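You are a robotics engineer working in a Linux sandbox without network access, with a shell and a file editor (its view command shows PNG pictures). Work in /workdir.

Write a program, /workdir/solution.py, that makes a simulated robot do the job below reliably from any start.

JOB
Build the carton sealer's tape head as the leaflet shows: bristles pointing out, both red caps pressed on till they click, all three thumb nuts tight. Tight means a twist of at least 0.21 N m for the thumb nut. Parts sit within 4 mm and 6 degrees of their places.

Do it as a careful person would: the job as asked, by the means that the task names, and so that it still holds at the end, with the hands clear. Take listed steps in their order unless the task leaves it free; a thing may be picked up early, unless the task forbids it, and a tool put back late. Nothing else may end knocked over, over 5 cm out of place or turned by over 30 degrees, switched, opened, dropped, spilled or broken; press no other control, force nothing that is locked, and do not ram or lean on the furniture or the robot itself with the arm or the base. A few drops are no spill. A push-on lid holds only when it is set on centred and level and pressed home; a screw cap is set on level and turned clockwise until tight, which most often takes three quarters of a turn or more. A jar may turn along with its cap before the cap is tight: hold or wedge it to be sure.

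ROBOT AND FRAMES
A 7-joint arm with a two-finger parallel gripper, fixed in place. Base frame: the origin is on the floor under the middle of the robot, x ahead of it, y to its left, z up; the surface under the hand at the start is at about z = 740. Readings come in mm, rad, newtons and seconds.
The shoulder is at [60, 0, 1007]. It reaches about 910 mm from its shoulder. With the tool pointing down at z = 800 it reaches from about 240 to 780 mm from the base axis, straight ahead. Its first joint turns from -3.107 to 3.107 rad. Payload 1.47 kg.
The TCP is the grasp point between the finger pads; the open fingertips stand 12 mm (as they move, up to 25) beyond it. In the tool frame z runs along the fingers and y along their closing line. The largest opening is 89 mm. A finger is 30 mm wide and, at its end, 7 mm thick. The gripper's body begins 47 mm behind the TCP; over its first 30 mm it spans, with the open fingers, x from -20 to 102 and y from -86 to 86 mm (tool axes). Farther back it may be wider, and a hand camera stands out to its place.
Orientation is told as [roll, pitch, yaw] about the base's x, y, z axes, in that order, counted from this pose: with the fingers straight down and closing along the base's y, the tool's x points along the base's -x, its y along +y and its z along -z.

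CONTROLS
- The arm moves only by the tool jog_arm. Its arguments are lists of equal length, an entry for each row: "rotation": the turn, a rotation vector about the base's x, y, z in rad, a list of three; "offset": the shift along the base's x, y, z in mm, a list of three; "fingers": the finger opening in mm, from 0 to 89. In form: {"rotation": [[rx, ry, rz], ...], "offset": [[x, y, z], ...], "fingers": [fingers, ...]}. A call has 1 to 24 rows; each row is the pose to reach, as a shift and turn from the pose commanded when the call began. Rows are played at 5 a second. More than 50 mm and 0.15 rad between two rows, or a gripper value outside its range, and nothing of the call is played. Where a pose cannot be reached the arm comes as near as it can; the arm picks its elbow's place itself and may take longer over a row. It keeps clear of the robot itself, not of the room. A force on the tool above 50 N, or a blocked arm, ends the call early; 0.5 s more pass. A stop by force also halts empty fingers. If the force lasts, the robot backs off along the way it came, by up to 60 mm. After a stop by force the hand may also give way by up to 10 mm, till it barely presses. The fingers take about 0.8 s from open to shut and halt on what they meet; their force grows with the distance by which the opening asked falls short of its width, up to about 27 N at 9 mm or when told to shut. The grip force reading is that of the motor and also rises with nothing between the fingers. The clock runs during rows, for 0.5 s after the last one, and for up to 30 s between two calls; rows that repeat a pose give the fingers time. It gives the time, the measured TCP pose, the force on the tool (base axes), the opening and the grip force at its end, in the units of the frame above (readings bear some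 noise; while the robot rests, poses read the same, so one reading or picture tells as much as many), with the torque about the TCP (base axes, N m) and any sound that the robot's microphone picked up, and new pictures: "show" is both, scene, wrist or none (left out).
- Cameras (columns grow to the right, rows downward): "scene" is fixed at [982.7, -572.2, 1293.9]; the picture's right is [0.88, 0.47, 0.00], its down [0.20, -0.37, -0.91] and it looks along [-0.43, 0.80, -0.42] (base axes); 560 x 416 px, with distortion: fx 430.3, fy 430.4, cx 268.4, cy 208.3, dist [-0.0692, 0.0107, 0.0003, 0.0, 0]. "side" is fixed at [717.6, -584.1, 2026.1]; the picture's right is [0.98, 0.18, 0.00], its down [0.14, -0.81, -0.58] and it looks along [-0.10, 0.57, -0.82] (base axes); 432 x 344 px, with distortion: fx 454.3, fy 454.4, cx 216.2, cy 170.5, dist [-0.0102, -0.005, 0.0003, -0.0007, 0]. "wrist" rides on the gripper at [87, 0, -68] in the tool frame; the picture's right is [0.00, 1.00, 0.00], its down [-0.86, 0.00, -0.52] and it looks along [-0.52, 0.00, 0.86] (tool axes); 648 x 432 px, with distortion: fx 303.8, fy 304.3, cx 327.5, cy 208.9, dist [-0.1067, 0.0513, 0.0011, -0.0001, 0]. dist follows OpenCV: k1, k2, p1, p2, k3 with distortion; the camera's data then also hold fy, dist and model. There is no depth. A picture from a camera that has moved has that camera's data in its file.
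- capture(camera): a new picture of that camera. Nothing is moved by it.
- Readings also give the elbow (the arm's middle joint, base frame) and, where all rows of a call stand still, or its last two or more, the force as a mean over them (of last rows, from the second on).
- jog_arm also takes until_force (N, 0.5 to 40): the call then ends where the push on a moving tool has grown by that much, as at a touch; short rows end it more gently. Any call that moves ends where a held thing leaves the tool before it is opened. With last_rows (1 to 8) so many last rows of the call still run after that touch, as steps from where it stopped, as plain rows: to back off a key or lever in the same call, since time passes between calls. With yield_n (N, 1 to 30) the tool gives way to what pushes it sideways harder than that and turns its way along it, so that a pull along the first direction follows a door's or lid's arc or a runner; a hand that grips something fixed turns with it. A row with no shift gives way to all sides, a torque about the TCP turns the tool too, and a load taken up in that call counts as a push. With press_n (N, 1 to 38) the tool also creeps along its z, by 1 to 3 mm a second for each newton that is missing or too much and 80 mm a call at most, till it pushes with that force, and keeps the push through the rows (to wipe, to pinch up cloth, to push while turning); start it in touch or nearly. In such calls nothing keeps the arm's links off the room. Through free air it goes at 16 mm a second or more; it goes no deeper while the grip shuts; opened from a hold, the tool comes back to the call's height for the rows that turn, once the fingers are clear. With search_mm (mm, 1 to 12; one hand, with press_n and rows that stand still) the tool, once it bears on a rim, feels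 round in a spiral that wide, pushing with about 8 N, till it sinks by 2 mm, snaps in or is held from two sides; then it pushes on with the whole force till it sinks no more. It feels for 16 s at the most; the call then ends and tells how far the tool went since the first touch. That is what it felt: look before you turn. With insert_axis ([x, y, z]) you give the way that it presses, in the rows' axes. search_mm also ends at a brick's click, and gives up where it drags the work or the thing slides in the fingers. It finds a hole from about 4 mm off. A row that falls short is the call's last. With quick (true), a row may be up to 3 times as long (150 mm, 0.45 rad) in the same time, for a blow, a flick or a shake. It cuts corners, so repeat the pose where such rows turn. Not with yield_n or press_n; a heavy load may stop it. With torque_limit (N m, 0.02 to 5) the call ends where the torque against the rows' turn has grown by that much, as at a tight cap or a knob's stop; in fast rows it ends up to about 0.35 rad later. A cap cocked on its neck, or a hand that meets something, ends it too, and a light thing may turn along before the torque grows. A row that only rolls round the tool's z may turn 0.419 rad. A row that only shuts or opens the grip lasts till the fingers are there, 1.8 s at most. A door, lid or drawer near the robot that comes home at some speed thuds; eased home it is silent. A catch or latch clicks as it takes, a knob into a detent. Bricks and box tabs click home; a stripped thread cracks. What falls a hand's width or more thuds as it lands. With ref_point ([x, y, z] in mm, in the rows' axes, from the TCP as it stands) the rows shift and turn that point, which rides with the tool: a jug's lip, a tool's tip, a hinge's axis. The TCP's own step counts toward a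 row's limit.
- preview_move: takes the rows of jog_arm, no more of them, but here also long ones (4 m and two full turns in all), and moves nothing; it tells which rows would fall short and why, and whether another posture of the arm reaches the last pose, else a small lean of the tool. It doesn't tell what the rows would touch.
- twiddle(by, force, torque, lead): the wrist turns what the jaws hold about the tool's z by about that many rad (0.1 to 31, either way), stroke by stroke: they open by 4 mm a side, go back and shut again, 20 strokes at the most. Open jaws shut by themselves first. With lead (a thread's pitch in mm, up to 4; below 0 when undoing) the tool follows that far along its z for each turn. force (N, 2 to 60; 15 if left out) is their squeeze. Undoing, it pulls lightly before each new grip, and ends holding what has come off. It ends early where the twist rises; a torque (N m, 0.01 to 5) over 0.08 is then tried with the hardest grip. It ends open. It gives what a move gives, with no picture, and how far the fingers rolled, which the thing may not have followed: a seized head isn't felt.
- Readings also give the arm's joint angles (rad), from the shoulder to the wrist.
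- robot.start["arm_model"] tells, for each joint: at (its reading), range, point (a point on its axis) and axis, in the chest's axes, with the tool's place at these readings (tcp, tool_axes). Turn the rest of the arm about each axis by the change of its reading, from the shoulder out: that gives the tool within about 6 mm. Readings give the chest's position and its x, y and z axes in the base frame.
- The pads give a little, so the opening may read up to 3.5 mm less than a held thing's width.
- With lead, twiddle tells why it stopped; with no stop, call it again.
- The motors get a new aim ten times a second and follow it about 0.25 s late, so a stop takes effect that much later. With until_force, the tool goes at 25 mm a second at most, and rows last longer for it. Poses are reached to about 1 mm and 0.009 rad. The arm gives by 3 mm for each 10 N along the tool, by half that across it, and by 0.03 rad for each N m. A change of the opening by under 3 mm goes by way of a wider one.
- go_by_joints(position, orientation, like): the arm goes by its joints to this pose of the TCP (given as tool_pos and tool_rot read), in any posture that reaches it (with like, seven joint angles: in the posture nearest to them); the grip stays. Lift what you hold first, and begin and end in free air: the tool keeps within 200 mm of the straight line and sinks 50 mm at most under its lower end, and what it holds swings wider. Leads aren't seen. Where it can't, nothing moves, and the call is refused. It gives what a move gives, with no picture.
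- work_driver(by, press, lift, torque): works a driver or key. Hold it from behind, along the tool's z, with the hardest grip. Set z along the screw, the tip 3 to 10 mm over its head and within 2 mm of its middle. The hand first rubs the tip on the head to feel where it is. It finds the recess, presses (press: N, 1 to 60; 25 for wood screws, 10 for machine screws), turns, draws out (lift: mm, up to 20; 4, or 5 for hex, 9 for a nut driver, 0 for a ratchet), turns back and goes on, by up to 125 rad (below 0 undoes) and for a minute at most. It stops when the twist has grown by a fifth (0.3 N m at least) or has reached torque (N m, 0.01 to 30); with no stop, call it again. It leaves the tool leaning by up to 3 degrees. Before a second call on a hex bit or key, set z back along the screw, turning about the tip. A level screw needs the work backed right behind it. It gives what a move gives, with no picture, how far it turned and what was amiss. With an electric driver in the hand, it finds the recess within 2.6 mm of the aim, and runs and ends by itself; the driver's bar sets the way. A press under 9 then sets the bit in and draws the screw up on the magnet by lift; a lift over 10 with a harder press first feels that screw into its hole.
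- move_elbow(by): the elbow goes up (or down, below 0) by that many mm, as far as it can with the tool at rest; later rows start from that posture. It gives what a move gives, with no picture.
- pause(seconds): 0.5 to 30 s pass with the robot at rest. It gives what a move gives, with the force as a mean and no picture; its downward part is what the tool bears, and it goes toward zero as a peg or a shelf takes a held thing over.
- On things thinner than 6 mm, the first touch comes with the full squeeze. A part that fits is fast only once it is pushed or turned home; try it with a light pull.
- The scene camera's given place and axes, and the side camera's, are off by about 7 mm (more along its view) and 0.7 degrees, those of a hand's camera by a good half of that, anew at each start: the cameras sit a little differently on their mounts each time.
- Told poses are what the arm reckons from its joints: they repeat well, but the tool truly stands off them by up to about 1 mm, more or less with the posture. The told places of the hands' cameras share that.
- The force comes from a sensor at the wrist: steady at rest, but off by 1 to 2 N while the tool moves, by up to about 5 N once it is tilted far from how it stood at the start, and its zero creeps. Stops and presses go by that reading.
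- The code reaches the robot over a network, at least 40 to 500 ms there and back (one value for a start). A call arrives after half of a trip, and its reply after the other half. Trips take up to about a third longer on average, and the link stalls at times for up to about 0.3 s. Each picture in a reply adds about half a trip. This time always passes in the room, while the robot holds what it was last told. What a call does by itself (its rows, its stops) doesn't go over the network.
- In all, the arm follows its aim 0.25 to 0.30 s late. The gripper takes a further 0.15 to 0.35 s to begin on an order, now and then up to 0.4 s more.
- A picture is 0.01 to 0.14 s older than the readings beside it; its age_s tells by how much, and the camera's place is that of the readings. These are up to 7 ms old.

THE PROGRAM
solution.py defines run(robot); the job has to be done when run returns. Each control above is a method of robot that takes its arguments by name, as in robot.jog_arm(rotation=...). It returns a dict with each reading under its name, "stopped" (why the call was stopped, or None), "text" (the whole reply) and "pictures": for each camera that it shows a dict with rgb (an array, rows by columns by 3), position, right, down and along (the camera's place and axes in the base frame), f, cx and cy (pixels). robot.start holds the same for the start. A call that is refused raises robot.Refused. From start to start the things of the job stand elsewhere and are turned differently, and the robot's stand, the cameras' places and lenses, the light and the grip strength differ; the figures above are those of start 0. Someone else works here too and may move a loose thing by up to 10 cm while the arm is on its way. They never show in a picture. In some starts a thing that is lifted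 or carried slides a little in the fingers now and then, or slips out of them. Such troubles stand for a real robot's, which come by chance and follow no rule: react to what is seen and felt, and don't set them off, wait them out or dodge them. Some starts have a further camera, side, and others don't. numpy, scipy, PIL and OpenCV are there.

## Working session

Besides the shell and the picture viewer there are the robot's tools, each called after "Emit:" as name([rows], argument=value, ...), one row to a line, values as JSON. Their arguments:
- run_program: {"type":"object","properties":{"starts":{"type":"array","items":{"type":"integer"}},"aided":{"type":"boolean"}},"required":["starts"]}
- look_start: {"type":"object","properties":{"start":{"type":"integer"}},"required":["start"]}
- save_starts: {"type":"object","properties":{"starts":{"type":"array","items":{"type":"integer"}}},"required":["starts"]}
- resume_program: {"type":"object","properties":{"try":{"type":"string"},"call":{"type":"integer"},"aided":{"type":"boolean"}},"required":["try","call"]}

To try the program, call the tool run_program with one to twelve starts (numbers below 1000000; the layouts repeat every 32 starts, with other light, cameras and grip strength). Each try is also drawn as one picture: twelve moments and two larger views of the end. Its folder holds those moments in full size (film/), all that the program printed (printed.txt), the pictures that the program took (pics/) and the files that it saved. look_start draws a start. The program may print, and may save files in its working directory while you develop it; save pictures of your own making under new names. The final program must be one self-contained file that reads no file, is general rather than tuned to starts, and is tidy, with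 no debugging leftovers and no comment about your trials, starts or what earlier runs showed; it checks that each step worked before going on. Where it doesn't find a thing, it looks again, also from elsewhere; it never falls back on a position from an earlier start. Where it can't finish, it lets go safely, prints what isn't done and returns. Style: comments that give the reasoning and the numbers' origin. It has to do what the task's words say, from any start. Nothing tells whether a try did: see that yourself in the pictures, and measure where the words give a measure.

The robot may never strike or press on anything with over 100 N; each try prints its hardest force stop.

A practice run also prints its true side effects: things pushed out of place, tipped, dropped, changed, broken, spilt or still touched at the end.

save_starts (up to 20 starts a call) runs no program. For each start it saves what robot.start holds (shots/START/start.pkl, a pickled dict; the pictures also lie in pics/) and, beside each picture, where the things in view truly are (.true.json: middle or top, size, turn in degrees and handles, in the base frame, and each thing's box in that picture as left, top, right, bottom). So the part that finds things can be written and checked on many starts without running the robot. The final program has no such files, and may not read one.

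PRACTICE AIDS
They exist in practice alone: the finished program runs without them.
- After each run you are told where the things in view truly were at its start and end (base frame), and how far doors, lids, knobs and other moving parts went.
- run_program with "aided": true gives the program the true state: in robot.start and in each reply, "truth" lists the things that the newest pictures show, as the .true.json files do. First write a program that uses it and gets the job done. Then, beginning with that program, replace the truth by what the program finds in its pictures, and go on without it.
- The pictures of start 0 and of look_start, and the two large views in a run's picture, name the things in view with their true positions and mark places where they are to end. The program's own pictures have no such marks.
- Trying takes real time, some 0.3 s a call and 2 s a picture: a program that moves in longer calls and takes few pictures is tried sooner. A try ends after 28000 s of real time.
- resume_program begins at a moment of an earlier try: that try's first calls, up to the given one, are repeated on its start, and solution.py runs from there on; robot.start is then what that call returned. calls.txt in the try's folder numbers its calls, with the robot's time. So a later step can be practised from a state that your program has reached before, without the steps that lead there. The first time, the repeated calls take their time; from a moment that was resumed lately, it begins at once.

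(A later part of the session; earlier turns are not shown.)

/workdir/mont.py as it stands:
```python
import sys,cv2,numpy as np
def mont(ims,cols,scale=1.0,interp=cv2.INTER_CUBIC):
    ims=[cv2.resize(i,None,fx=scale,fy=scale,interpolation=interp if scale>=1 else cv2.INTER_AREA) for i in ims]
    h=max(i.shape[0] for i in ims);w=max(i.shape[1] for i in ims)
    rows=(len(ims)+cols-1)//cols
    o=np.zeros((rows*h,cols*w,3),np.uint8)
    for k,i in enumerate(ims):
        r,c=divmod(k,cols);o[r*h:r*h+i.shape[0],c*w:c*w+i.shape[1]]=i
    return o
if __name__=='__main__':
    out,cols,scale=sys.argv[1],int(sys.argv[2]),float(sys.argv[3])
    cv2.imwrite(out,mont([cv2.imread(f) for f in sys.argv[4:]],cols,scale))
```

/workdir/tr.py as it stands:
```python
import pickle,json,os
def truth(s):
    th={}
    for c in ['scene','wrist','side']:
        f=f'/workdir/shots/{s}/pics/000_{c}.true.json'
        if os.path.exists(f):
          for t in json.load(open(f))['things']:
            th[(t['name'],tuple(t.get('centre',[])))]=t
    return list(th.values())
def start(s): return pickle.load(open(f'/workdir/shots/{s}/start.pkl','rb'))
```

```bash
cd /workdir && cat src/f_hand.py src/g_plan.py
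```

```text
# ----------------------------------------------------------------------------------------
# The arm.
# ----------------------------------------------------------------------------------------

# From the robot's arm model: the wrist lies 247 mm behind the TCP and 76 mm to the shoulder's
# side of the tool's axis, and gets at most 649 mm from the shoulder.
WRIST_BACK, WRIST_ASIDE, STRETCH = 247.0, 76.0, 649.0
MAX_ROLL = 2.55              # the last joint ends at 3.05 rad; the elbow's drift takes the rest
ROW_MM, ROW_RAD = 45, 0.135  # nine tenths of what a row may be


class Trouble(Exception):
    """A step did not work. The message says what was seen or felt."""


def polar(T):
    """A tool pose as bearing, distance and height from the shoulder, lean (two numbers) and
    roll. At roll 0 the camera is on the far side and the last joint in mid-range."""
    offset = T[:3, 3] - SHOULDER
    R = pose(turn=-heading(offset) * Z)[:3, :3] @ T[:3, :3]
    tilt = unit(np.cross(Z, -R[:, 2])) * np.arccos(np.clip(-R[2, 2], -1, 1))
    roll = heading(pose(turn=-tilt)[:3, :3] @ R[:, 0])
    return np.array([heading(offset), norm(offset[:2]), T[2, 3], tilt[0], tilt[1], roll])


def unpolar(bearing, distance, height, tilt_x=0.0, tilt_y=0.0, roll=0.0):
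    return (pose((*SHOULDER[:2], 0), bearing * Z) @ pose((distance, 0, height), (tilt_x, tilt_y, 0))
            @ pose(turn=(roll + np.pi) * Z) @ pose(turn=TOOL_DOWN))


def slack(T):
    """How many mm the arm is short of being stretched straight, with the tool at T."""
    x, y, z = apply(inv(T), SHOULDER)
    return STRETCH - np.hypot(np.hypot(x, y) - WRIST_ASIDE, z + WRIST_BACK)


def within_reach(T, spare=6):
    """T, drawn toward the shoulder as far as the arm needs."""
    while slack(T) < spare:
        T = shifted(T, 4 * unit((SHOULDER - T[:3, 3]) * [1, 1, 0]))
    return T


def eased(way, row_mm=ROW_MM):
    """Poses for the rows along way(0..1), with a gentle first and last row."""
    rates = 12 * np.array([twist_between(way(t), way(t + 1 / 12)) for t in np.arange(12) / 12])
    rows = max(np.linalg.norm(rates[:, :3], axis=1).max() / row_mm, np.linalg.norm(rates[:, 3:], axis=1).max() / ROW_RAD)
    shares = np.cumsum([0.4] + [1] * int(np.ceil(rows - 0.8)) + [0.4] if rows > 0.4 else [1])
    return [way(share / shares[-1]) for share in shares]


def straight(A, B, row_mm=ROW_MM):
    twist = twist_between(A, B)
    return eased(lambda t: nudged(A, t * twist), row_mm)


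def swing(A, B):
    """Round the shoulder, so that the roll never passes the last joint's end."""
    a, b = polar(A), polar(B)
    return eased(lambda t: unpolar(*(a + t * (b - a))))


def alike(A, B, mm, rad):
    twist = twist_between(A, B)
    return norm(twist[:3]) < mm and norm(twist[3:]) < rad


class Hand:
    """Moves the tool and keeps track of its pose T. The told pose is rounded to the joints'
    encoder steps, about 1 mm, so the pose that was aimed at is kept as long as they agree."""

    def __init__(self, robot):
        self.robot, self.camera, self.fingers, self.sounds = robot, Camera(), OPEN, ""
        self.note(robot.start)

    def note(self, reply, aim=None):
        """Takes in a reply. Returns whether the tool got to its aim."""
        self.reply, self.opening, self.stopped = reply, reply["opening"], reply.get("stopped") or ""
        self.force = np.array(reply["ft_force"])  #DEV
        told = pose(reply["tool_pos"], Rotation.from_euler("xyz", reply["tool_rot"]).as_matrix() @ TOOL_DOWN)
        self.sounds += str(reply.get("heard") or "")
        arrived = aim is not None and not self.stopped and alike(told, aim, 8, 0.04)
        self.T = aim if arrived and alike(told, aim, 2, 0.015) else told
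        return arrived

    def play(self, poses, fingers=None, **options):
        """Moves through the poses, a row each, and returns whether it got to the last."""
        fingers = [float(opening) for opening in fingers or [self.fingers] * len(poses)]
        self.fingers = fingers[-1]
        for first in range(0, len(poses), 24):
            rows = np.array([twist_between(self.T, T) for T in poses[first:first + 24]])
            reply = self.robot.jog_arm(offset=rows[:, :3].tolist(), rotation=rows[:, 3:].tolist(),
                                       fingers=fingers[first:first + 24], **options)
            if not self.note(reply, poses[first + len(rows) - 1]):
                return False
        return True

    def move(self, T, row_mm=ROW_MM, **options):
        return self.play(straight(self.T, T, row_mm), **options)

    def set_fingers(self, opening):
        self.play([self.T], [opening])

    def look(self):
        view = View(self.robot.capture(camera="wrist")["pictures"]["wrist"], self.opening, self.camera)
        self.T = view.hand  # the camera's place is told more finely than the tool's
        return view

    def twisted(self):
        """Whether the upper arm has twisted, as it does bit by bit in rows until the first joint
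        runs into its end, or the last joint is near its end."""
        joints = self.reply["joint angles"]
        return abs(joints[2]) > 0.6 or abs(joints[6]) > MAX_ROLL + 0.1

    def go_elbow_up(self, T):
        """Goes to T by the joints, into the posture that polar() reckons with."""
        bearing, *_, roll = polar(T)
        angles = Rotation.from_matrix(T[:3, :3] @ TOOL_DOWN).as_euler("xyz")
        try:
            return self.note(self.robot.go_by_joints(position=T[:3, 3].tolist(), orientation=angles.tolist(),
                                                     like=[bearing, 0, 0, 2.1, 0, 1, -roll]), T)
        except self.robot.Refused:
            return False


# ----------------------------------------------------------------------------------------
# Grips.
# ----------------------------------------------------------------------------------------

# spot: where the pads bite. width: the part's width there. depth: how far the fingertips go
# past the spot. across: the closing line, or None on a round section.
Hold = collections.namedtuple("Hold", "spot width depth across", defaults=[None])
HOLDS = {
    ARM: [Hold((0, 0, 48), 22, 12)],
    # Only near its ends do the fingers fit between the pins and hubs round the link bar's seat.
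    LINK: [Hold((x, 0, 3.4), 15.8, 2.4, Y) for x in (-67, 67, -33, 33, 0)] + [Hold((0, 0, 3.4), 6.8, 5, Z)],
    # Across its thickness the brush is held by one end, beside the bristles.
    BRUSH: [Hold((0, 0, 50), 43.8, 10, X), Hold((0, 0, 30), 60, 5, Z)] + [Hold((x, 0, 46), 14, 12, Y) for x in (-26, 26)],
    RUBBER: [Hold((0, 0, 38), 36, 12)],
    CAP: [Hold((0, 0, 8), 17.8, 5)],
    GUIDE: [Hold((0, 0, 42), 22, 12)],
    BRASS: [Hold((0, 0, 42), 25.4, 12)],
    SPACER: [Hold((0, 0, 51), 17.7, 11)],
    COVER: [Hold((0, 47.5, 22.5), 21.6, 11)],
    NUT: [Hold((0, 0, 10), 29.2, 3.5)],
}
for roller in (*TUBES, CAP, NUT):  # one that has rolled against something is taken by its ends
    HOLDS[roller].append(Hold((0, 0, roller.height / 2), roller.height, 6, Z))
TURNS = np.radians(np.arange(0, 360, 15))
TILTS = np.radians([0] + [side * tilt for tilt in (2.5, 5, 12, 25, 35, 45, 55, 62) for side in (1, -1)])
LAST_LOOK = 60.0  # the hand stops this far short of a part for a picture
LET_GO = 6.0      # the fingers open by this much to let go, clear of the pads' 3.5 mm of give
MOST_FALL = 13.0  # slanting fingers can't quite set a low part down; from this height it stays as it is
LIFT = 28.0       # a part is drawn straight up by this much, which takes it off a peg of the board


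class Plan:
    """upright: the part's pose, chosen among its flips. pick: the tool's pose. opening: of the
    fingers on their way in. held: the part's pose in them. goal: where it is to be let go."""

    def __init__(self, hold, upright, pick, opening):
        self.hold, self.upright, self.pick, self.opening = hold, upright, pick, opening
        self.held, self.goal = inv(pick) @ upright, None
    put = property(lambda self: self.goal @ inv(self.held))  #DEV


def bites(hold, height, x, z, makeshift):
    """Where the spot may lie on the pads, as (beside their middle, behind their tips), for the
    tool axes x and z. A leaning pad bites with its low corner, which stays 1 mm above the thing's
    underside; the spot is at the given height over that."""
    usual = np.clip(-20 * x[2], -11, 11) if height < 20 else -8 * x[2]
    for aside in (-12.5, -8, 8, 12.5) if makeshift else (usual,):
        depth = min(hold.depth, (height - 1 - 15.5 * abs(x[2]) - aside * x[2]) / max(-z[2], 0.1))
        if depth > min(2 if makeshift else 3, hold.depth - 0.1):
            yield aside, depth


def grips(thing, makeshift):
    """All the ways to take a thing, as (hold, its pose, the tool's pose). Makeshift ones hold
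    it near the pads' edge."""
    floor = apply(thing.T, thing.shape.hull)[:, 2].min()
    for T in [thing.T @ flip for flip in thing.shape.flips if (thing.T @ flip)[2, 2] > -0.5] or [thing.T]:
        standing = abs(T[2, 2]) > 0.8
        for hold in HOLDS[thing.shape]:
            spot = apply(T, hold.spot)
            if hold.across is not None:
                lines = [side * T[:3, :3] @ hold.across for side in (-1, 1)]
            elif standing:
                lines = [unit(np.cross(T[:3, 2], (np.cos(a), np.sin(a), 0))) for a in heading(spot - SHOULDER) + TURNS]
            else:
                lines = [unit(np.cross(T[:3, 2], side * Z)) for side in (-1, 1)]
            for y, tilt in itertools.product([line_ for line_ in lines if abs(line_[2]) < 0.35 + 0.25 * makeshift], TILTS):
                z = pose(turn=tilt * y)[:3, :3] @ (-np.sign(T[2, 2]) * T[:3, 2] if standing else unit(y[2] * y - Z))
                x = np.cross(y, z)
                if thing.shape.round:  # its x is taken to point away from the hand, as it points down when it lies
                    own_y = unit(np.cross(T[:3, 2], z + 1e-4 * x))
                    T = pose(T[:3, 3], np.c_[np.cross(own_y, T[:3, 2]), own_y, T[:3, 2]])
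                for aside, depth in bites(hold, spot[2] - floor, x, z, makeshift):
                    yield hold, T, pose(spot, np.c_[x, y, z]) @ pose((-aside, 0, depth - tip_z(hold.width)))


def fingertip_height(T, opening):
    """How far the fingers stay above the bench."""
    return min(apply(T, solid.hull)[:, 2].min() for solid in finger_solids(round(opening))) - BENCH


def screened(thing, T, points):
    """Whether any of the points stands between the thing and the camera of a tool at T."""
    sight = apply(T, MOUNT[:3, 3]) - thing.middle
    along = np.clip((points - thing.middle) @ sight / (sight @ sight), 0.1, 1)
    return bool((np.linalg.norm(points - thing.middle - along[:, None] * sight, axis=1) < 8).any())


def strain(T, rise=LIFT):
    """How awkward a tool pose is for the arm, there and so many mm above; inf if too much."""
    _, distance, _, sideways, inward, roll = polar(T)
    least = min(slack(T), slack(shifted(T, rise * Z)))
    if least < 3 or abs(roll) + 0.9 * abs(sideways) > MAX_ROLL or distance + WRIST_BACK * np.sin(inward) < 185 or inward > 0.8:
        return np.inf
    return 0.1 * roll ** 2 + 5 * sideways ** 2 + 3 * abs(inward) + 12 / least


def plan_move(thing, goals, points, hand, makeshift, rise=LIFT, most_tilt=np.inf):
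    """The easiest way to bring a thing to one of the goals in a single grip, or None. It comes
    down on the goal from rise above. most_tilt bounds the angle between fingers and thing."""

    def crowding(T, opening):
        gap = min(clearance(T, opening, points), clearance(T @ pose(-35 * Z), opening, points))
        return 12 / (gap + 1.5) if gap > 0.5 and fingertip_height(T, opening) > 0 else np.inf

    def best_put(hold, held):
        options = []
        for goal in goals:
            fall = max(0.0, 0.5 - fingertip_height(goal @ inv(held), hold.width))
            if fall < MOST_FALL:
                options.append((fall / 3 + strain(shifted(goal, fall * Z) @ inv(held), rise), shifted(goal, fall * Z)))
        return cheapest(options, lambda goal: crowding(shifted(goal, drop_of(thing.shape) * Z) @ inv(held), hold.width + LET_GO))

    def further_cost(plan):
        if clearance(plan.pick, plan.hold.width + LET_GO, own) < 0.5 or (cost := crowding(plan.pick, plan.opening)) == np.inf:
            return np.inf
        key = (plan.held.round(2) + 0.0).tobytes()
        if key not in puts:
            puts[key] = best_put(plan.hold, plan.held)
        plan.goal = puts[key][1]
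        return cost + puts[key][0] + sum(2 * screened(thing, plan.pick @ pose(-back * Z), points) for back in (0, LAST_LOOK))

    plans, puts, own = [], {}, apply(thing.T, thing.shape.skin)
    for hold, upright, pick in grips(thing, makeshift):
        held = inv(pick) @ upright
        if np.pi - lean(held) < most_tilt:
            # Weight that hangs beside the grip should bear on a pad's face, not twist between the pads.
            lever = abs(held[0, :3] @ ((thing.shape.middle - hold.spot) * [1, 1, 0]))
            cost = strain(pick) + 0.2 * abs(polar(pick)[5] - polar(hand)[5]) + lever / 18
            cost += makeshift * abs(apply(held, hold.spot)[0]) / 4
            plans += [(cost + risk, Plan(hold, upright, pick, hold.width + spare)) for spare, risk in ((18, 0), (8, 1))]
    return cheapest(plans, further_cost)[1]


def cheapest(options, further_cost):
    """The cheapest of some (cost, option), counting in a cost that is slow to work out."""
    best = (np.inf, None)
    for cost, option in sorted(options, key=lambda pair: pair[0]):
        if cost < best[0]:
            best = min(best, (cost + further_cost(option), option), key=lambda pair: pair[0])
    return best


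def drop_of(shape):
    """How far above its seat a part is let go. The link bar slides the last of the way down its
    pins by itself, as a finger would otherwise open against a stop pin."""
    return 5.0 if shape is LINK else 0.0
```

```bash
cd /workdir && sed -n 1,270p src/h_job.py
```

```text
# ----------------------------------------------------------------------------------------
# The job.
# ----------------------------------------------------------------------------------------

# place: the part's pose on the side plate, or on the swing arm with the number given as
# carrier. entry: how far above that its underside meets the top of its pin.
Seat = collections.namedtuple("Seat", "shape place entry carrier", defaults=[None])
ARM_PLACES = [pose((42 * side, 10.5, DECK), (side * ARM_SPREAD - np.pi / 2) * Z) for side in (-1, 1)]
CAP_LEVEL = 59.0  # on its arm, once it has clicked
SEATS = [  # in the leaflet's order
    *(Seat(ARM, place, PIN_TOP - DECK) for place in ARM_PLACES),
    Seat(LINK, pose((0, -33.8, DECK + ARM_THICKNESS)), LINK_PIN_TOP - ARM_THICKNESS),
    Seat(BRUSH, pose((0, -51.5, DECK)), BRUSH_PIN_TOP - DECK),
    *(Seat(RUBBER, pose((AXLE_X, 0, ARM_THICKNESS)), AXLE_TOP - ARM_THICKNESS, arm) for arm in (0, 1)),
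    *(Seat(CAP, pose((AXLE_X, 0, CAP_LEVEL)), AXLE_TOP - CAP_LEVEL, arm) for arm in (0, 1)),
    *(Seat(shape, pose((x, 41.5, COLLAR_TOP)), PIN_TOP - COLLAR_TOP) for shape, x in ((GUIDE, -72), (GUIDE, 72), (BRASS, 0))),
    *(Seat(SPACER, pose((*stud, DECK)), STUD_TOP - DECK) for stud in STUDS),
    Seat(COVER, pose(COVER_LEVEL * Z), STUD_TOP - COVER_LEVEL),
    *(Seat(NUT, pose((*stud, COVER_TOP)), STUD_TOP - COVER_TOP) for stud in STUDS),
]
FASTENERS = (CAP, NUT)
# Two arcs of views from about 370 mm up, which overlap by half and cover all that the arm reaches.
SURVEY = ([unpolar(np.radians(bearing), 570, 1065, 0, -0.63) for bearing in (-55, -20, 15, 50, 85)]
          + [unpolar(np.radians(bearing), 415, 1050, 0, -0.3) for bearing in (88, 52, 15, -22, -58)])
SAFE_HEIGHT = 1060.0  # the fingertips clear the leaflet, the tallest thing on the bench
SWING_HEIGHT = SAFE_HEIGHT + 50  # going by the joints, the tool may sink by 50 mm
HOVER = 20.0          # a part arrives this far above its pin, in case it has slid on the way
TOUCH = 4.0           # N; twice the force sensor's error in motion
# A pin's chamfer catches a bore from about 1.4 mm off. After a miss the aim is varied in smaller
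# steps, first along the tool's x, which the camera judges worst.
PROBES = [(0, 0), (0, 0), (1.2, 0), (-1.2, 0), (0, 1.2), (0, -1.2), (2.4, 0), (-2.4, 0)]
NEEDED_TWIST, NUT_TWIST = 0.21, 0.3  # N m: what the job asks for, and that with a margin
NUT_PITCH = 1.25                     # M8


class Job:
    def __init__(self, robot):
        self.robot, self.hand, self.scene = robot, Hand(robot), Scene()
        self.plate, self.arms = None, []
        self.asides = itertools.cycle((0.0, 0.25, -0.25, 0.12, -0.12))  # rad: each survey sees the bench from other places
        self.load, self.held, self.plan = None, None, None  # what the fingers hold, its pose in them, and how

    # ---- Moving and looking about

    def untwist(self, T):
        """Rises clear of everything and goes by the joints to a plain posture high above T."""
        hand = self.hand
        bearing, distance, *_, roll = polar(T)
        hand.move(within_reach(shifted(hand.T, max(0, SWING_HEIGHT - hand.T[2, 3]) * Z)))
        if not hand.stopped:
            any(hand.go_elbow_up(unpolar(bearing, np.clip(distance, 400, 560), SWING_HEIGHT, roll=turn)) for turn in (roll, 0))
        if hand.stopped:
            raise Trouble(hand.stopped)

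    def travel(self, T, fingers=None):
        """Goes to T, by way of a fresh posture where the arm needs one."""
        if self.hand.twisted() and not self.load or not self.cross_over(T, fingers):
            self.untwist(T)
            if not self.cross_over(T, fingers):
                raise Trouble("the arm fell short on its way")

    def cross_over(self, T, fingers):
        """Goes to T over everything in the way, as low as that allows. Returns whether it got there."""
        hand = self.hand
        fingers = hand.fingers if fingers is None else fingers
        points, load = self.scene.obstacles(but=self.load), self.load and (self.load.shape, self.held)
        for height in np.arange(min(hand.T[2, 3], T[2, 3]), max(hand.T[2, 3], SAFE_HEIGHT) + 150, 20):
            A, B = (end if end[2, 3] >= height else within_reach(shifted(end, (height - end[2, 3]) * Z)) for end in (hand.T, T))
            across = swing(A, B)
            if all(clearance(P, max(hand.opening, fingers), points, load) > 15 for P in [A] + across):
                break
        up, down = straight(hand.T, A) if A is not hand.T else [], straight(B, T) if B is not T else []
        arrived = hand.play(up + across + down, [hand.fingers] * len(up) + [fingers] * len(across + down))
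        if hand.stopped:
            raise Trouble(hand.stopped)
        return arrived

    def views_from(self, poses):
        """Pictures from the poses, or from as far above them as keeps the hand clear."""
        views, points = [], self.scene.obstacles()
        for T in poses:
            while clearance(within_reach(T), OPEN, points) < 25:
                T = shifted(T, 20 * Z)
            self.travel(within_reach(T), OPEN)
            views.append(self.hand.look())
        return views

    def views_of_bench(self, aside=0.0):
        """Pictures of the whole bench, with the arm swung aside by so many rad for a second try."""
        poses = [unpolar(*(polar(T) + [aside, 0, 0, 0, 0, 0])) for T in SURVEY]
        self.untwist(poses[0])
        return self.views_from(poses)

    def views_round(self, point):
        """Three pictures of the bench round a point, from places 200 mm apart."""
        bearing, distance = polar(pose(point))[:2]
        near = np.clip(distance, 480, 640)  # any nearer, the elbow would fold to its end
        tilt = -0.3 - (distance - near) / 450
        return self.views_from([unpolar(bearing + aside / near, near - back, 930, 0, tilt - back / 350)
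                                for aside, back in ((-110, 30), (0, 130), (110, 30))])

    def take_stock(self):
        """Finds the side plate, calibrates the camera on it, and then finds all the rest."""
        hand, scene = self.hand, self.scene
        for aside in itertools.islice(self.asides, 4):
            views = self.views_of_bench(aside)
            hand.camera.learn_colours(views)
            search = Search(views)
            top = search.bench()
            scene.things = search.find([LEAFLET], top) + search.find([PLATE, COVER], top)
            for plate in scene.all(PLATE):
                close = self.views_from([unpolar(*polar(plate.T)[:2], 890, roll=roll + aside) @ pose(10 * X) for roll in (-2, 0, 2)])
                if calibrate(hand.camera, plate, close + [v for v in views if v.inside(v.project(plate.middle), 70)]):
                    self.plate, plate.mounted, scene.things = plate, True, [plate]
                    scene.update(views + close)
                    return
        raise Trouble("the side plate was not found")

    # ---- Taking a part

    def goals(self, seat):
        """The poses that a part may have on its seat, as the head stands now."""
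        T = (self.plate if seat.carrier is None else self.arms[seat.carrier]).T @ seat.place
        if seat.shape is LINK:  # the arms have some play, so it goes by their pins
            left, right = (apply(arm.T, (LINK_PIN_X, 0, ARM_THICKNESS)) for arm in self.arms)
            T = pose((left + right) / 2, heading(right - left) * Z)
        return [pose(T[:3, 3], (polar(T)[0] + turn) * Z) for turn in TURNS] if seat.shape.round else [T]

    def resting_places(self, thing, rest):
        """Poses on the free mat for a part that rests in the given way."""
        poses = [(spot, pose(turn=turn * Z) @ rest) for spot in self.scene.free_spots(thing) for turn in TURNS]
        poses = [shifted(T, np.r_[spot - apply(T, thing.shape.middle)[:2], BENCH]) for spot, T in poses]
        points = self.scene.obstacles(but=thing)
        return [T for T in poses if thing.shape.bounds.distance(apply(inv(T), points)).min() > 8
                and all(self.scene.top[cell_of(corner)] for corner in apply(T, thing.shape.bounds.hull))]

    def stopovers(self, thing, rest, any_way_round):
        """The resting places that bring a part on. Standing with its flat sides facing the shoulder,
        the wrist can take it either way round; lying, it is best taken with its top facing there."""
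        places = [T for T in self.resting_places(thing, rest) if not alike(T, thing.T, 100, 0.7)]
        if lean(rest) > 1:
            return [T for T in places if any_way_round or np.cos(heading(T[:3, 2]) - polar(T)[0]) < -0.8]
        across = HOLDS[thing.shape][0].across
        return [T for T in places if any_way_round or across is None or abs(np.cos(heading(T[:3, :3] @ across) - polar(T)[0])) > 0.7]

    def moves(self, seat, things):
        """What may be done toward filling a seat, the most direct first, as (thing, goals, whether
        these are the seat's, whether a makeshift grip will do). A part that lies on its side,
        stands too far off or faces the wrong way goes by a free spot. If the fingers can't get
        at it at all, a neighbour makes room."""
        for thing in things:
            yield thing, self.goals(seat), True, False
        for rest, makeshift, thing in itertools.product(seat.shape.rests, (False, True), things):
            yield thing, self.stopovers(thing, rest, makeshift), False, makeshift
        gaps = {other: min(gap_between(thing, other) for thing in things) for other in self.scene.things
                if not other.mounted and other.shape not in (*FIXTURES, seat.shape)}
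        for other in sorted((other for other in gaps if gaps[other] < 45), key=gaps.get):
            for rest in other.shape.rests[:2]:
                yield other, self.stopovers(other, rest, False), False, False

    def choose(self, seat):
        """The next part to take, a plan for it, and whether that leads to the seat."""
        hand, scene = self.hand, self.scene
        things = sorted(scene.loose(seat.shape), key=lambda t: (not self.on_pin(t, seat), norm(t.middle - hand.T[:3, 3])))
        if not things:
            raise Trouble("none is in sight")
        for thing, goals, for_seat, makeshift in self.moves(seat, things):
            limits = (seat.entry + HOVER, self.most_tilt(seat)) if for_seat else ()
            if plan := plan_move(thing, goals, scene.obstacles(but=thing), hand.T, makeshift, *limits):
                return thing, plan, for_seat
        raise Trouble("the fingers cannot get at it")

    def most_tilt(self, seat):
        """How far the fingers may lean at a seat. Caps are pressed and nuts turned along them, so
        there they lean only as much as the arm needs to reach."""
        if seat.shape not in FASTENERS:
            return 0.5
        bearing, distance, height, *_ = polar(self.goals(seat)[0])
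        return 0.04 + max(0, 4 - slack(unpolar(bearing, distance, height + 31 + seat.entry + HOVER))) / WRIST_BACK

    def on_pin(self, thing, seat):
        """Whether this is a cap or nut that has begun to go on, and so must not be pulled."""
        x, y, z = (thing.T - self.goals(seat)[0])[:3, 3]
        return seat.shape in FASTENERS and np.hypot(x, y) < 3 and -4 < z < seat.entry - 3.5

    def take(self, seat):
        """Picks a part up. Returns whether it is bound for the seat."""
        hand, scene = self.hand, self.scene
        thing, plan, for_seat = self.choose(seat)
        for _ in range(4):
            # A last look from just above, as it may have been moved while the arm was on its way.
            self.travel(within_reach(plan.pick @ pose(-LAST_LOOK * Z)), plan.opening)
            view, expected = hand.look(), plan.pick
            scene.update([view])
            before = thing.T  #DEV
            in_view = thing in scene.things and len(view.visible_edges(thing, scene.things)[0]) >= FEW_EDGES
            if in_view and fit(thing, [view], scene.things, resting_doubt(thing)) < 0.5:
                scene.forget(thing)
            show("close look", thing in scene.things, twist_between(before, thing.T))  #DEV
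            thing, plan, for_seat = self.choose(seat)
            if norm((plan.pick - expected)[:3, 3]) < 15:
                break
        show("plan", for_seat, polar(plan.pick), polar(plan.put), plan.opening, clearance(plan.pick, plan.opening, self.scene.obstacles(thing)), clearance(shifted(plan.put, drop_of(thing.shape) * Z), plan.hold.width + LET_GO, self.scene.obstacles(thing)))  #DEV
        if plan.opening != hand.fingers or not alike(hand.T, plan.pick @ pose(-LAST_LOOK * Z), 5, 0.05):
            self.travel(within_reach(plan.pick @ pose(-LAST_LOOK * Z)), plan.opening)
        if not hand.play(straight(hand.T, plan.pick @ pose(-40 * Z), 5) + straight(plan.pick @ pose(-40 * Z), plan.pick, 5), until_force=TOUCH + 2):
            if not alike(hand.T, plan.pick, 2.5, 0.03):
                raise Trouble("the fingers met something on their way to it")
        hand.set_fingers(0)
        show("shut", hand.opening, plan.hold.width, hand.reply["finger_force"], hand.force)  #DEV
        if not -3.5 < hand.opening - plan.hold.width < 2:
            raise Trouble(f"the fingers shut to {hand.opening:.0f} mm, not {plan.hold.width:.0f}")
        # While it still rests at a known height, one picture gives its place in the fingers.
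        thing.T = plan.upright
        score = fit(thing, [hand.look()], scene.things, (2, 2, 0.3, 0.006, 0.006, 0.05))
        show("gripped", score, twist_between(plan.upright, thing.T))  #DEV
        self.load, self.held, self.plan = thing, inv(hand.T) @ thing.T, plan
        if not self.on_pin(thing, seat):
            hand.move(shifted(hand.T, LIFT * Z), 15)
            self.check_load()
        return for_seat

    def holding(self):
        return self.load is not None and "left the tool" not in self.hand.stopped and self.hand.opening > self.plan.hold.width - 4

    def check_load(self):
        if not self.holding():
            raise Trouble("it slipped out of the fingers")

    def sight_load(self, view):
        """Finds the held part in a view. A picture tells its distance and lean less well than
        they are known from the bench, so these are only set free once it has slid."""
        thing, axes = self.load, view.hand[:3, :3]
        thing.T = before = view.hand @ self.held
        score = fit(thing, [view], self.scene.things, (0.2, 0.2, 0.2, 0.004, 0.004, 0.01), axes)
        show("  held", score, twist_between(self.held, inv(view.hand) @ thing.T))  #DEV
        if score > 0.7 and alike(before, thing.T, 0.45, 0.012):
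            if thing.shape.radius > 60:  # a long part shows its lean well, and sags
                self.held = inv(view.hand) @ thing.T
            return
        best = (score + 0.06, thing.T)  # more freedom always fits a little better
        bite = view.hand @ pose(apply(self.held, self.plan.hold.spot))
        for turn in np.arange(-7, 8) * 0.11:
            thing.T = bite @ pose(turn=turn * Y) @ inv(bite) @ before
            slide(thing, view, self.scene.things, 17, (axes[:, 0], axes[:, 2]), 0.007)
            score = fit(thing, [view], self.scene.things, (8, 0.5, 8, 0.02, 0.2, 0.05), axes, (8, 6, 4, 3, 2, 2, 2))
            best = max(best, (score - 0.1 * abs(turn), thing.T), key=lambda pair: pair[0])
        score, thing.T = best
        show("  SLID", score, twist_between(self.held, inv(view.hand) @ thing.T))  #DEV
        if score < 0.5:
            self.hand.note(self.robot.pause(seconds=0.5), self.hand.T)
            self.check_load()
            raise Trouble("it cannot be made out in the fingers")
        self.held = inv(view.hand) @ thing.T

    def let_go(self):
        hand = self.hand
        self.load.T, self.load = hand.T @ self.held, None
        if not hand.fingers:
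            hand.set_fingers(self.plan.hold.width + LET_GO)
        hand.move(hand.T @ pose(-50 * Z), 25)

    def set_down(self, goal):
        self.travel(shifted(goal, 25 * Z) @ inv(self.held))
        self.sight_load(self.hand.look())
        self.lower_to_bench(goal)

    def lower_to_bench(self, goal):
```

```bash
cd /workdir && sed -n 271,540p src/h_job.py; cat src/z_run.py; cat chaos.py; cat t_drop.py
```

```text
        self.hand.move(shifted(goal, 8 * Z) @ inv(self.held), 10)
        self.hand.move(shifted(goal, -0.5 * Z) @ inv(self.held), 1.5, until_force=TOUCH)
        show("set down", twist_between(goal, self.hand.T @ self.held), self.hand.stopped[:40])  #DEV
        self.check_load()
        thing = self.load
        self.let_go()
        thing.T = shifted(thing.T, -height_of(thing) * Z)

    # ---- Fitting a part

    def move_head(self, T):
        """The side plate is at T, and all that is mounted has gone along."""
        change = T @ inv(self.plate.T)
        for thing in self.scene.things:
            if thing.mounted:
                thing.T = change @ thing.T

    def sight_head(self, view):
        """Finds the head in the same picture as the held part, so that the arm's errors cancel."""
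        others = [thing for thing in self.scene.things if thing is not self.plate]
        if len(view.visible_edges(self.plate, others)[0]) < 30:  # the cover plate can hide it
            return
        for span in (0, 25):
            seen = Thing(PLATE, self.plate.T)
            slide(seen, view, others, span)
            score = fit(seen, [view], others, (3, 3, 0.5, 0.002, 0.002, 0.1), reaches=(10, 6, 4, 2.5, 2, 2))
            show("  plate", score, twist_between(self.plate.T, seen.T))  #DEV
            if score > 0.6:
                break
        else:
            raise Trouble("the side plate is not where it was")
        self.move_head(seen.T)
        if not any(cover.mounted for cover in self.scene.all(COVER)):
            for arm, place in zip(self.arms, ARM_PLACES):
                # An arm has 0.7 mm of play on its pivot and 0.06 rad on its stop pin.
                seen = Thing(ARM, pose((self.plate.T @ place)[:3, 3], arm.T[:3, :3]))
                others = [thing for thing in self.scene.things if thing is not arm]
                score = fit(seen, [view], others, (0.4, 0.4, 0.1, 0.004, 0.004, 0.03), reaches=(8, 5, 3, 2, 2))
                show("  arm", score, twist_between(arm.T, seen.T))  #DEV
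                if score > 0.6:
                    arm.T = seen.T

    def aim(self, seat, above):
        """The tool's pose that has the held part so far above its seat."""
        goal = min(self.goals(seat), key=lambda T: norm(twist_between(T @ inv(self.held), self.hand.T)[3:]))
        return shifted(goal, above * Z) @ inv(self.held)

    def height_above(self, seat):
        return (self.hand.T @ self.held)[2, 3] - self.goals(seat)[0][2, 3]

    def line_up(self, seat):
        """Brings the part 4 mm above its pin, till a picture shows no point of it 0.9 mm off."""
        hand = self.hand
        for _ in range(4):
            view = hand.look()
            self.sight_load(view)
            self.sight_head(view)
            aim, home = self.aim(seat, seat.entry + 4), self.aim(seat, drop_of(seat.shape))
            if not alike(self.held, self.plan.held, 2, 0.04) and (
                    strain(aim, 0) == np.inf or np.pi - lean(aim) > self.most_tilt(seat) + 0.02
                    or clearance(home, self.plan.hold.width + LET_GO, self.scene.obstacles(but=self.load)) < 0):
                raise Trouble("it has slid too far in the fingers")
            show(" error", twist_between(hand.T @ self.held, aim @ self.held))  #DEV
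            error = apply(aim @ self.held, seat.shape.hull) - apply(hand.T @ self.held, seat.shape.hull)
            if np.linalg.norm(error * [1, 1, 0.3], axis=1).max() < 0.9 + seat.shape.radius / 300:
                return
            hand.move(aim, 15)
            self.check_load()

    def thread_on(self, seat):
        """Gets the part's bore over the end of its pin, which shows by a slow descent that meets nothing."""
        hand = self.hand
        for probe in PROBES:
            self.line_up(seat)
            aside = (hand.T[:3, :2] @ probe) * [1, 1, 0]
            above, inside = (shifted(self.aim(seat, seat.entry + height), aside) for height in (3, -5))
            entered = hand.play([above] + straight(above, inside, 1.5), until_force=TOUCH)
            self.check_load()
            show("entry", entered, self.height_above(seat) - seat.entry, hand.force)  #DEV
            if entered or self.height_above(seat) < seat.entry - 3.5:
                return
            hand.move(shifted(above, Z))
        raise Trouble("it does not go onto its pin")

    def lower(self, seat, beyond, force):
        """Goes on down until it pushes with the force, or is so far beyond the seat."""
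        depth = self.height_above(seat) + beyond
        self.hand.move(shifted(self.hand.T, -depth * Z), 5 if depth > 20 else 2, until_force=force)
        show("down", self.height_above(seat), self.hand.force, self.hand.stopped[:40])  #DEV

    def slide_home(self, seat):
        """Lowers the part to its seat. A stud has a shoulder below its thread, 13 mm down. A bore
        that comes to stand on that is tried a little to each side."""
        hand, entered = self.hand, self.hand.T
        for probe in PROBES[2:6] + [None]:
            self.lower(seat, -drop_of(seat.shape) or 1.5, TOUCH + 2)
            if not probe or seat.shape not in (SPACER, COVER) or not 11 < seat.entry - self.height_above(seat) < 16:
                return
            hand.move(shifted(entered, np.r_[0.8 * entered[:2, :2] @ probe, hand.T[2, 3] + 2 - entered[2, 3]]))

    def press_cap(self, seat):
        """Presses harder and harder, and returns whether the cap has clicked."""
        for force in (8, 18, 30, None):
            if "snap" in self.hand.sounds or "click" in self.hand.sounds:
                return True
            if force:
                self.lower(seat, 0.3 * force, force)  # the arm gives by 3 mm for each 10 N
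        return False

    def twist_held(self):
        """Grips the nut and rolls on in small steps. Returns the most twist that it stood up to."""
        hand, twist = self.hand, 0.0
        idle, opening = hand.reply["wrist_torque"][2], hand.fingers
        hand.set_fingers(0)
        for _ in range(6):
            hand.play([hand.T @ pose(turn=turn * Z) for turn in (0.02, 0.04)])
            twist = max(twist, hand.reply["wrist_torque"][2] - idle)
            if twist > NEEDED_TWIST + 0.03:
                break
        hand.set_fingers(opening)
        return twist

    def screw_down(self, seat):
        """Runs the nut down, and returns whether it then stands up to the twist."""
        hand, height, stops = self.hand, self.height_above(seat), 0
        for _ in range(6):  # a call makes two or three turns, and the nut needs six
            hand.note(self.robot.twiddle(by=31, lead=NUT_PITCH, torque=NUT_TWIST))
            hand.fingers = self.plan.hold.width + 8
            show("twiddle", twist_between(self.aim(seat, 0), hand.T), hand.reply.get("fingers rolled"), hand.stopped)  #DEV
            height = max(0.0, height - NUT_PITCH * hand.reply.get("fingers rolled", 0.0) / (2 * np.pi))
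            down, stops = hand.stopped or not height, stops + ("torque asked" in hand.stopped)
            hand.move(self.aim(seat, height), 3)  # the strokes leave the tool a mm or two off
            # The fingers can ride over the knurl at a twist below that which the strokes have reached.
            if down and (twist := max(self.twist_held(), NUT_TWIST * (stops > 1))) > NEEDED_TWIST + 0.01:
                print(f"thumb nut: stands up to {twist:.2f} N m")
                return True
        return False

    def check_seated(self, thing, seat, felt):
        """Looks whether the part sits on its seat, from a second side if need be. Where the hand
        has felt it arrive, fewer of its edges need to show."""
        hand, scene = self.hand, self.scene
        for _ in range(2):
            view = hand.look()
            self.sight_head(view)
            thing.T = goal = self.goals(seat)[0]
            score = fit(thing, [view], scene.things, (1, 1, 1, 0.01, 0.01, 0.05))
            show("seated", felt, score, twist_between(goal, thing.T))  #DEV
            if score > (0.45 if felt else 0.7) and alike(goal, thing.T, 2.5, 0.07):  # inside the job's 4 mm and 6 degrees
                return
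            *place, roll = polar(hand.T)
            self.travel(within_reach(shifted(unpolar(*place, roll - np.copysign(1.2, roll)), 30 * Z)))
        heights = [Thing(thing.shape, shifted(goal, height * Z)) for height in np.arange(4, seat.entry + 4, 4)]
        others = [other for other in scene.things if other is not thing]
        score, stuck = max(((fit(t, [view], others, (1, 1, 3, 0.05, 0.05, 0.2)), t) for t in heights), key=lambda pair: pair[0])
        thing.T = stuck.T
        if score < 0.7:
            self.lose(thing)
        raise Trouble("it is not on its seat")

    def fit_on(self, seat):
        thing = self.load
        if not self.on_pin(thing, seat):
            self.hand.sounds = ""
            aside = pose(-45 * Y * (seat.shape is COVER))  # so that the first picture shows the head beside it
            self.travel(within_reach(shifted(self.plan.goal @ aside, (seat.entry + HOVER) * Z) @ inv(self.held), 2))
            self.thread_on(seat)
        if seat.shape is CAP:
            fast = self.press_cap(seat)
        else:
            self.slide_home(seat)
            fast = seat.shape is not NUT or self.screw_down(seat)
        # A part that binds on the way down is only askew in the fingers: let go, it slides home.
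        felt = self.height_above(seat) < drop_of(seat.shape) + 4
        self.let_go()
        self.check_seated(thing, seat, felt)
        if not fast:
            raise Trouble("it has not clicked" if seat.shape is CAP else "it has not come tight")
        thing.mounted = True
        if seat.shape is ARM:
            self.arms.append(thing)

    # ---- When something goes wrong

    def lose(self, thing):
        self.scene.forget(thing)
        self.scene.fallen.add(thing.shape)
        self.scene.last_seen[thing.shape] = self.hand.T[:3, 3]

    def free_hand(self):
        """Stands what the fingers hold on the bench, and draws back."""
        hand, thing = self.hand, self.load
        if self.holding() and not hand.fingers:
            points = self.scene.obstacles(but=thing)
            goals = [T for T in self.resting_places(thing, pose()) if strain(T @ inv(self.held)) < np.inf
                     and clearance(T @ inv(self.held), self.plan.opening, points) > 3]
            goal = min(goals, key=lambda T: strain(T @ inv(self.held)), default=self.plan.upright)
            try:
                self.travel(shifted(goal, 30 * Z) @ inv(self.held))
                self.lower_to_bench(goal)
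                return
            except Trouble:
                if self.holding():
                    hand.move(shifted(hand.T, (BENCH - hand.T[2, 3]) * Z), 5, until_force=TOUCH + 2)
        if self.load:
            self.lose(thing)
            self.load = None
        if not hand.fingers:
            hand.set_fingers(min(hand.opening + LET_GO + 2, OPEN))
        hand.move(within_reach(hand.T @ pose(-50 * Z)), 25)

    def look_again(self, shape, everywhere):
        """Looks afresh round the place of the trouble, and over the whole bench if the part is not
        there. A part that is nowhere to be found standing may have been knocked over."""
        scene, here = self.scene, self.hand.T[:3, 3]
        views = self.views_round(here if scene.loose(shape) else scene.last_seen.get(shape, here))
        self.find_head(views)
        scene.update(views)
        if everywhere or not scene.loose(shape):
            views += self.views_of_bench(next(self.asides))
            self.find_head(views)
            scene.update(views)
        if not scene.loose(shape) and shape not in scene.fallen:
            scene.fallen.add(shape)
            scene.update(views)

    def find_head(self, views):
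        """Follows the head if it has been moved."""
        search = Search(views, [thing for thing in self.scene.things if not thing.mounted])
        if search.settle(Thing(PLATE, self.plate.T)) < FOUND:
            for plate in search.find([PLATE], np.linalg.norm(MAP - self.plate.T[:2, 3], axis=2) < 200):
                self.move_head(plate.T)

    def mount(self, seat):
        """Brings one part to its seat, with up to seven setbacks."""
        setbacks, stale = 0, False
        for _ in range(16):
            try:
                if stale:
                    self.look_again(seat.shape, setbacks % 3 == 0)
                    stale = False
                if self.take(seat):
                    self.fit_on(seat)
                    return
                self.set_down(self.plan.goal)
            except (Trouble, self.robot.Refused) as trouble:
                show("TROUBLE", polar(self.hand.T), self.hand.reply["time"])  #DEV
                print(f"{seat.shape.name}: {trouble}")
                self.free_hand()
                setbacks, stale = setbacks + 1, True
                if setbacks > 7:
                    break
        raise Trouble(f"the {seat.shape.name} could not be fitted")

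    def stand_clear(self):
        """Leaves the hand empty, open and well above the bench."""
        if self.load or not self.hand.fingers:
            self.free_hand()
        self.hand.move(within_reach(shifted(self.hand.T, 50 * Z)))
        self.travel(within_reach(shifted(self.hand.T, max(0, SAFE_HEIGHT - self.hand.T[2, 3]) * Z), 40), OPEN)


def run(robot):
    job, to_do = Job(robot), list(SEATS)
    try:
        job.take_stock()
        while to_do:
            show("==", to_do[0].shape.name, round(job.hand.reply["time"]))  #DEV
            job.mount(to_do[0])
            del to_do[0]
        print("The tape head is built: all parts seen on their seats, both caps clicked, all nuts tight.")
    except (Trouble, robot.Refused) as trouble:
        print(f"Stopped, as {trouble}. Not fitted: {', '.join(seat.shape.name for seat in to_do)}.")
    try:
        job.stand_clear()
    except (Trouble, robot.Refused) as trouble:
        print(f"The hand could not draw back all the way: {trouble}")
# practice only: lets parts fall on the way, to exercise the recovery
CHAOS = dict(p=0.55, only=None, nuts=1)
def run(robot):
    job = Job(robot); hand = job.hand
    rng = np.random.default_rng(int(abs(sum(robot.start['tool_pos'])) * 10) + int(robot.start['pictures']['wrist']['rgb'][::50, ::50].sum()))
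    armed = [False]; play = hand.play; nuts = [0]; screw = job.screw_down
    def chaos_play(poses, fingers=None, **o):
        if armed[0] and job.load and fingers and len(poses) > 6:
            armed[0] = False; k = int(rng.integers(1, len(poses) - 2)); w = job.plan.hold.width + 6
            show('CHAOS', k, len(poses))
            play(poses[:k + 4], ([0] * k + [w] * 4)[:len(poses)]); play([hand.T] * 2, [w, w]); play([hand.T], [0])
            hand.stopped = 'CHAOS the held thing left the tool'
            return False
        return play(poses, fingers, **o)
    hand.play = chaos_play
    def screw_down(seat):
        nuts[0] += 1
        if nuts[0] <= CHAOS['nuts']: return screw(seat)
        job.check_seated = lambda *a: None
        return True
    job.screw_down = screw_down
    job.take_stock()
    for seat in SEATS:
        show("==", seat.shape.name, round(job.hand.reply["time"]))
        armed[0] = rng.random() < (CHAOS['p'] if not CHAOS['only'] else CHAOS['only'].get(seat.shape, 0))
        try: job.mount(seat)
        except Trouble as t:
            print('GAVE UP', t)
            if seat.shape in (ARM, COVER): break
    job.stand_clear()
"""t_drop.py rundir[:call]... : the search after each fall"""
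from snap import *
import re
O=[];lib._OUT[0]=open('/dev/null','w')
for a in sys.argv[1:]:
    d=a.split(':')[0];log=open(d+'/log.txt').read();ks=sorted(states(d))
    drops=[int(c) for c in a.split(':')[1:]] or [int(m) for m in re.findall(r'(\d+) TROUBLE.*\n>>.*left the tool',log)]
    for c in drops:
        cs=[k for k in ks if k>c][:3]
        if len(cs)<3: continue
        j,V=state(d,cs[-1]);vs=[V[k] for k in cs];old=list(j.scene.things);t0=time.time();miss=[s.name for g in INVENTORY for s in j.scene.missing(g)];j.scene.update(vs)
        new=[t for t in j.scene.things if t not in old];tr=[t for k in cs for t in V.L[k][2].get('truth',[])];out=[]
        for t in new:
            e=min([(round(norm(t.middle-u['middle' if 'middle' in u else 'centre']),1),u.get('tilt')) for u in tr if TN.get(u['name']) is t.shape],default=None)
            out.append(f'{t.shape.name} {t.rating:.2f} lean {np.degrees(lean(t.T)):.0f} h {height_of(t):.1f} err {e}')
            v=min(vs,key=lambda v:norm(v.project(t.middle)-(324,150)))
            try: O.append(cv2.putText(cv2.resize(overlay2(v,t,j.scene.things,gain=1.2),(300,300)),f'{d[14:]}:{c}',(3,15),0,.5,(255,255,0)))
            except Exception: pass
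        print(d[5:],c,miss,f'{time.time()-t0:.0f}s',*out,flush=True)
if O: cv2.imwrite('v/a.png',mont(O,5))
```

```bash
cd /workdir; cat /tmp/snap.log; ls -la runs/013_start*/states.pkl; ps aux | grep snap.py | head -5; cat snap.py; cat dev.py; cat lib.py
```

```text
swing arm: CHAOS the held thing left the tool
swing arm: it is not on its seat
swing arm: it is not on its seat
runs/013_start10 end End(101, 'jog_arm')
-rw-r--r-- 1 agent agent 2986765 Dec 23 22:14 runs/013_start10/states.pkl
agent     5079  0.0  0.0   3528  2408 ?        S    22:12   0:00 xargs -P 2 -L1 sh -c RUN=runs/013_src/chaos.txt SRC=runs/013_src python3 snap.py runs/013_start$0 $1
agent     5301  0.0  0.0   4320  2664 ?        S    22:14   0:00 grep snap.py
"""SRC=runs/NNN_src snap.py rundir [lastcall]: replays and stores the job's state before each picture in rundir/states.pkl
   state(rundir, call) -> (job, {call: view}) with the current src"""
from replay import *
import lib,copy
SH={s.name:s for g in INVENTORY for s in g}
def dump(j):
    S=j.scene;ix=lambda t:S.things.index(t) if t in S.things else None
    return dict(things=[(t.shape.name,t.T.copy(),t.mounted) for t in S.things],fallen=[s.name for s in S.fallen],maps=np.packbits([S.top,S.mat,S.wood]),
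        plate=ix(j.plate),arms=[ix(a) for a in j.arms],load=ix(j.load),held=j.held,plan=j.plan and (tuple(j.plan.hold),j.plan.upright,j.plan.pick,j.plan.put,j.plan.goal,j.plan.opening),cam=dict(j.hand.camera.__dict__),T=j.hand.T,opening=j.hand.opening)
class Views:
    def __init__(s,d,cam):
        import pv;s.F=pv.files(d);s.L=pickle.load(open(d+'/log.pkl','rb'));s.cam=cam
    def __getitem__(s,c):
        op=[l[2]['opening'] for l in s.L[:c+1] if isinstance(l[2],dict) and 'opening' in l[2]][-1]
        return View(dict(s.L[c][2]['pictures']['wrist'],rgb=cv2.imread(s.F[c])[:,:,::-1].copy()),op,s.cam)
_ST={}
def states(d):
    if d not in _ST: _ST[d]=pickle.load(open(d+'/states.pkl','rb'))
    return _ST[d]
def state(d,call):
    st=states(d)[call]
    class R: start=dict(tool_pos=[500,0,1000],tool_rot=[0,0,3.14],opening=st['opening'],ft_force=[0,0,0],stopped=None);start['joint angles']=[0]*7
    j=Job(R);S=j.scene
    for n,T,m in st['things']: S.things.append(Thing(SH[n],T));S.things[-1].mounted=m
    S.fallen={SH[n] for n in st['fallen']};S.top,S.mat,S.wood=np.unpackbits(st['maps'])[:3*S.top.size].reshape(3,*S.top.shape)>0
    g=lambda i:None if i is None else S.things[i]
    j.plate,j.arms,j.load,j.held=g(st['plate']),[g(i) for i in st['arms']],g(st['load']),st['held']
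    p=st['plan'];j.plan=p and Plan(Hold(*p[0]),p[1],p[2],p[5]);p and setattr(j.plan,'goal',p[4]);j.hand.camera.__dict__.update(st['cam']);j.hand.T=st['T']
    return j,Views(d,j.hand.camera)
if __name__=='__main__':
    d=sys.argv[1];f=Fake(d,stop=int(sys.argv[2])+1 if len(sys.argv)>2 else None);J=[];O={}
    old=lib.Job.__init__
    def init(s,r): old(s,r);J.append(s)
    lib.Job.__init__=init;ol=lib.Hand.look
    def look(s): v=ol(s);O[f.i]=dump(J[0]);return v
    lib.Hand.look=look;lib._OUT[0]=open('/dev/null','w')
    try: lib._run(f)
    except Exception as e: print(d,'end',repr(e))
    pickle.dump(O,open(d+'/states.pkl','wb'))


# ---- development harness
import pickle as _pk, time as _tm, traceback as _tb
def show(*a):
    def f(x):
        if isinstance(x,(float,np.floating)): return f'{x:.2f}'
        if isinstance(x,np.ndarray):
            return '['+' '.join([f'{v:.1f}' if abs(v)>0 else '0' for v in x[:3]]+[f'{1e3*v:.0f}' for v in x[3:]])+']'
        return str(x)
    _print(f'{_N[0]:3d}',*map(f,a),file=_OUT[0],flush=True)
import builtins as _b
_print=_b.print;_OUT=[None]
def print(*a,**k):
    _print(*a,**k)
    if _OUT[0]: _print('>>',*a,file=_OUT[0],flush=True)
_N=[0]
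class _Log:
    def __init__(s,r): s._r=r; s.start=r.start; s.Refused=r.Refused; s.L=[('start',{},s.strip(r.start))]
    def strip(s,o): return {k:({c:{a:b for a,b in p.items() if a!='rgb'} for c,p in v.items()} if k=='pictures' else v) for k,v in o.items()}
    def __getattr__(s,n):
        def call(**k):
            _N[0]+=1
            try: o=getattr(s._r,n)(**k)
            except s._r.Refused as e:
                s.L.append((n,k,str(e)));show('REFUSED',n,e);raise
            s.L.append((n,k,s.strip(o)))
            for key in o:
                if 'sound' in key or 'heard' in key: show('SOUND',key,o[key])
            return o
        return call
def dump(j):
    S=j.scene;ix=lambda t:S.things.index(t) if t in S.things else None
    return dict(things=[(t.shape.name,t.T.copy(),t.mounted) for t in S.things],fallen=[s.name for s in S.fallen],maps=np.packbits([S.top,S.mat,S.wood]),
        plate=ix(j.plate),arms=[ix(a) for a in j.arms],load=ix(j.load),held=j.held,plan=j.plan and (tuple(j.plan.hold),j.plan.upright,j.plan.pick,j.plan.put,j.plan.goal,j.plan.opening),cam=dict(j.hand.camera.__dict__),T=j.hand.T,opening=j.hand.opening)
_J=[];_ST={}
if not hasattr(Job,'_dev'):
    Job._dev=True;_oi=Job.__init__;_ol=Hand.look
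    def _init(s,r): _oi(s,r);_J.append(s)
    def _look(s): v=_ol(s);_ST[_N[0]]=dump(_J[-1]);return v
    Job.__init__=_init;Hand.look=_look
_run=run
def run(robot):
    r=_Log(robot);_OUT[0]=open('log.txt','w')
    try: _run(r)
    except Exception: print(_tb.format_exc()[-700:])
    print('calls',len(r.L),'time',[l[2]['time'] for l in r.L if isinstance(l[2],dict) and 'time' in l[2]][-1],'cpu',round(_tm.process_time()))
    _pk.dump(r.L,open('log.pkl','wb'));_pk.dump(_ST,open('states.pkl','wb'))
import glob,json,pickle,sys,time,os
for _f in sorted(glob.glob('/workdir/'+os.environ.get('SRC','src')+'/[a-y]_*.py')): exec(compile(open(_f).read(),_f,'exec'))
from mont import mont
from tr import truth
np.set_printoptions(precision=2,suppress=True,linewidth=170)
def pic(f):
    p=json.load(open(f.replace('.png','.json')));p['rgb']=cv2.imread(f)[:,:,::-1].copy();return p
PAL=np.array([(128,0,128),(60,110,60),(220,220,220),(0,0,0),(0,220,255),(0,120,255),(0,0,200),(255,80,0),(90,140,180)],'u1')
def overlay(v,things,s=1):
    im=cv2.resize(np.clip(v.rgb,0,255).astype('u1')[:,:,::-1],None,fx=s,fy=s,interpolation=cv2.INTER_CUBIC).copy()
    for t in things:
        for p in v.visible_edges(t,things)[1]: cv2.circle(im,tuple(((p+.5)*s).astype(int)),0,(255,0,255),1+(s>2))
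    return im
TN={'tape head side plate':PLATE,'black spacer':SPACER,'white guide roller':GUIDE,'knurled brass roller':BRASS,'yellow swing arm':ARM,'orange rubber roller':RUBBER,'black link bar':LINK,'blue tape brush':BRUSH,'cover plate':COVER,'red retaining cap':CAP}
def overlay2(v,t,things,s=4,pad=25,gain=1.5):
    P,px,n=v.visible_edges(t,things);off,sl=v.find_edges(px,n,2) if len(px) else ([],[])
    q=v.project(apply(t.T,t.shape.hull));lo=np.maximum(q.min(0)-pad,0).astype(int);hi=(q.max(0)+pad).astype(int)
    im=cv2.resize(np.clip(v.rgb[lo[1]:hi[1],lo[0]:hi[0]]*gain,0,255).astype('u1')[:,:,::-1],None,fx=s,fy=s,interpolation=cv2.INTER_CUBIC).copy()
    for p,o,k in zip(px,off,sl): cv2.circle(im,tuple(((p-lo+.5)*s).astype(int)),1,(0,255,0) if k>3 and abs(o)<1 else (0,0,255) if k>3 else (0,255,255),-1)
    return im
```

```bash
cd /workdir && export OMP_NUM_THREADS=1 OPENBLAS_NUM_THREADS=1; time python3 t_drop.py runs/013_start10; cat /tmp/snap.log; ls runs/013_start*/states.pkl
```

```text
013_start10 44 ['swing arm'] 21s swing arm 0.85 lean 101 h 0.1 err (1.4, 100)
swing arm: CHAOS the held thing left the tool
swing arm: it is not on its seat
swing arm: it is not on its seat
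runs/013_start10 end End(101, 'jog_arm')
runs/013_start10/states.pkl
real	0m23.039s
user	0m14.825s
sys	0m0.406s
```

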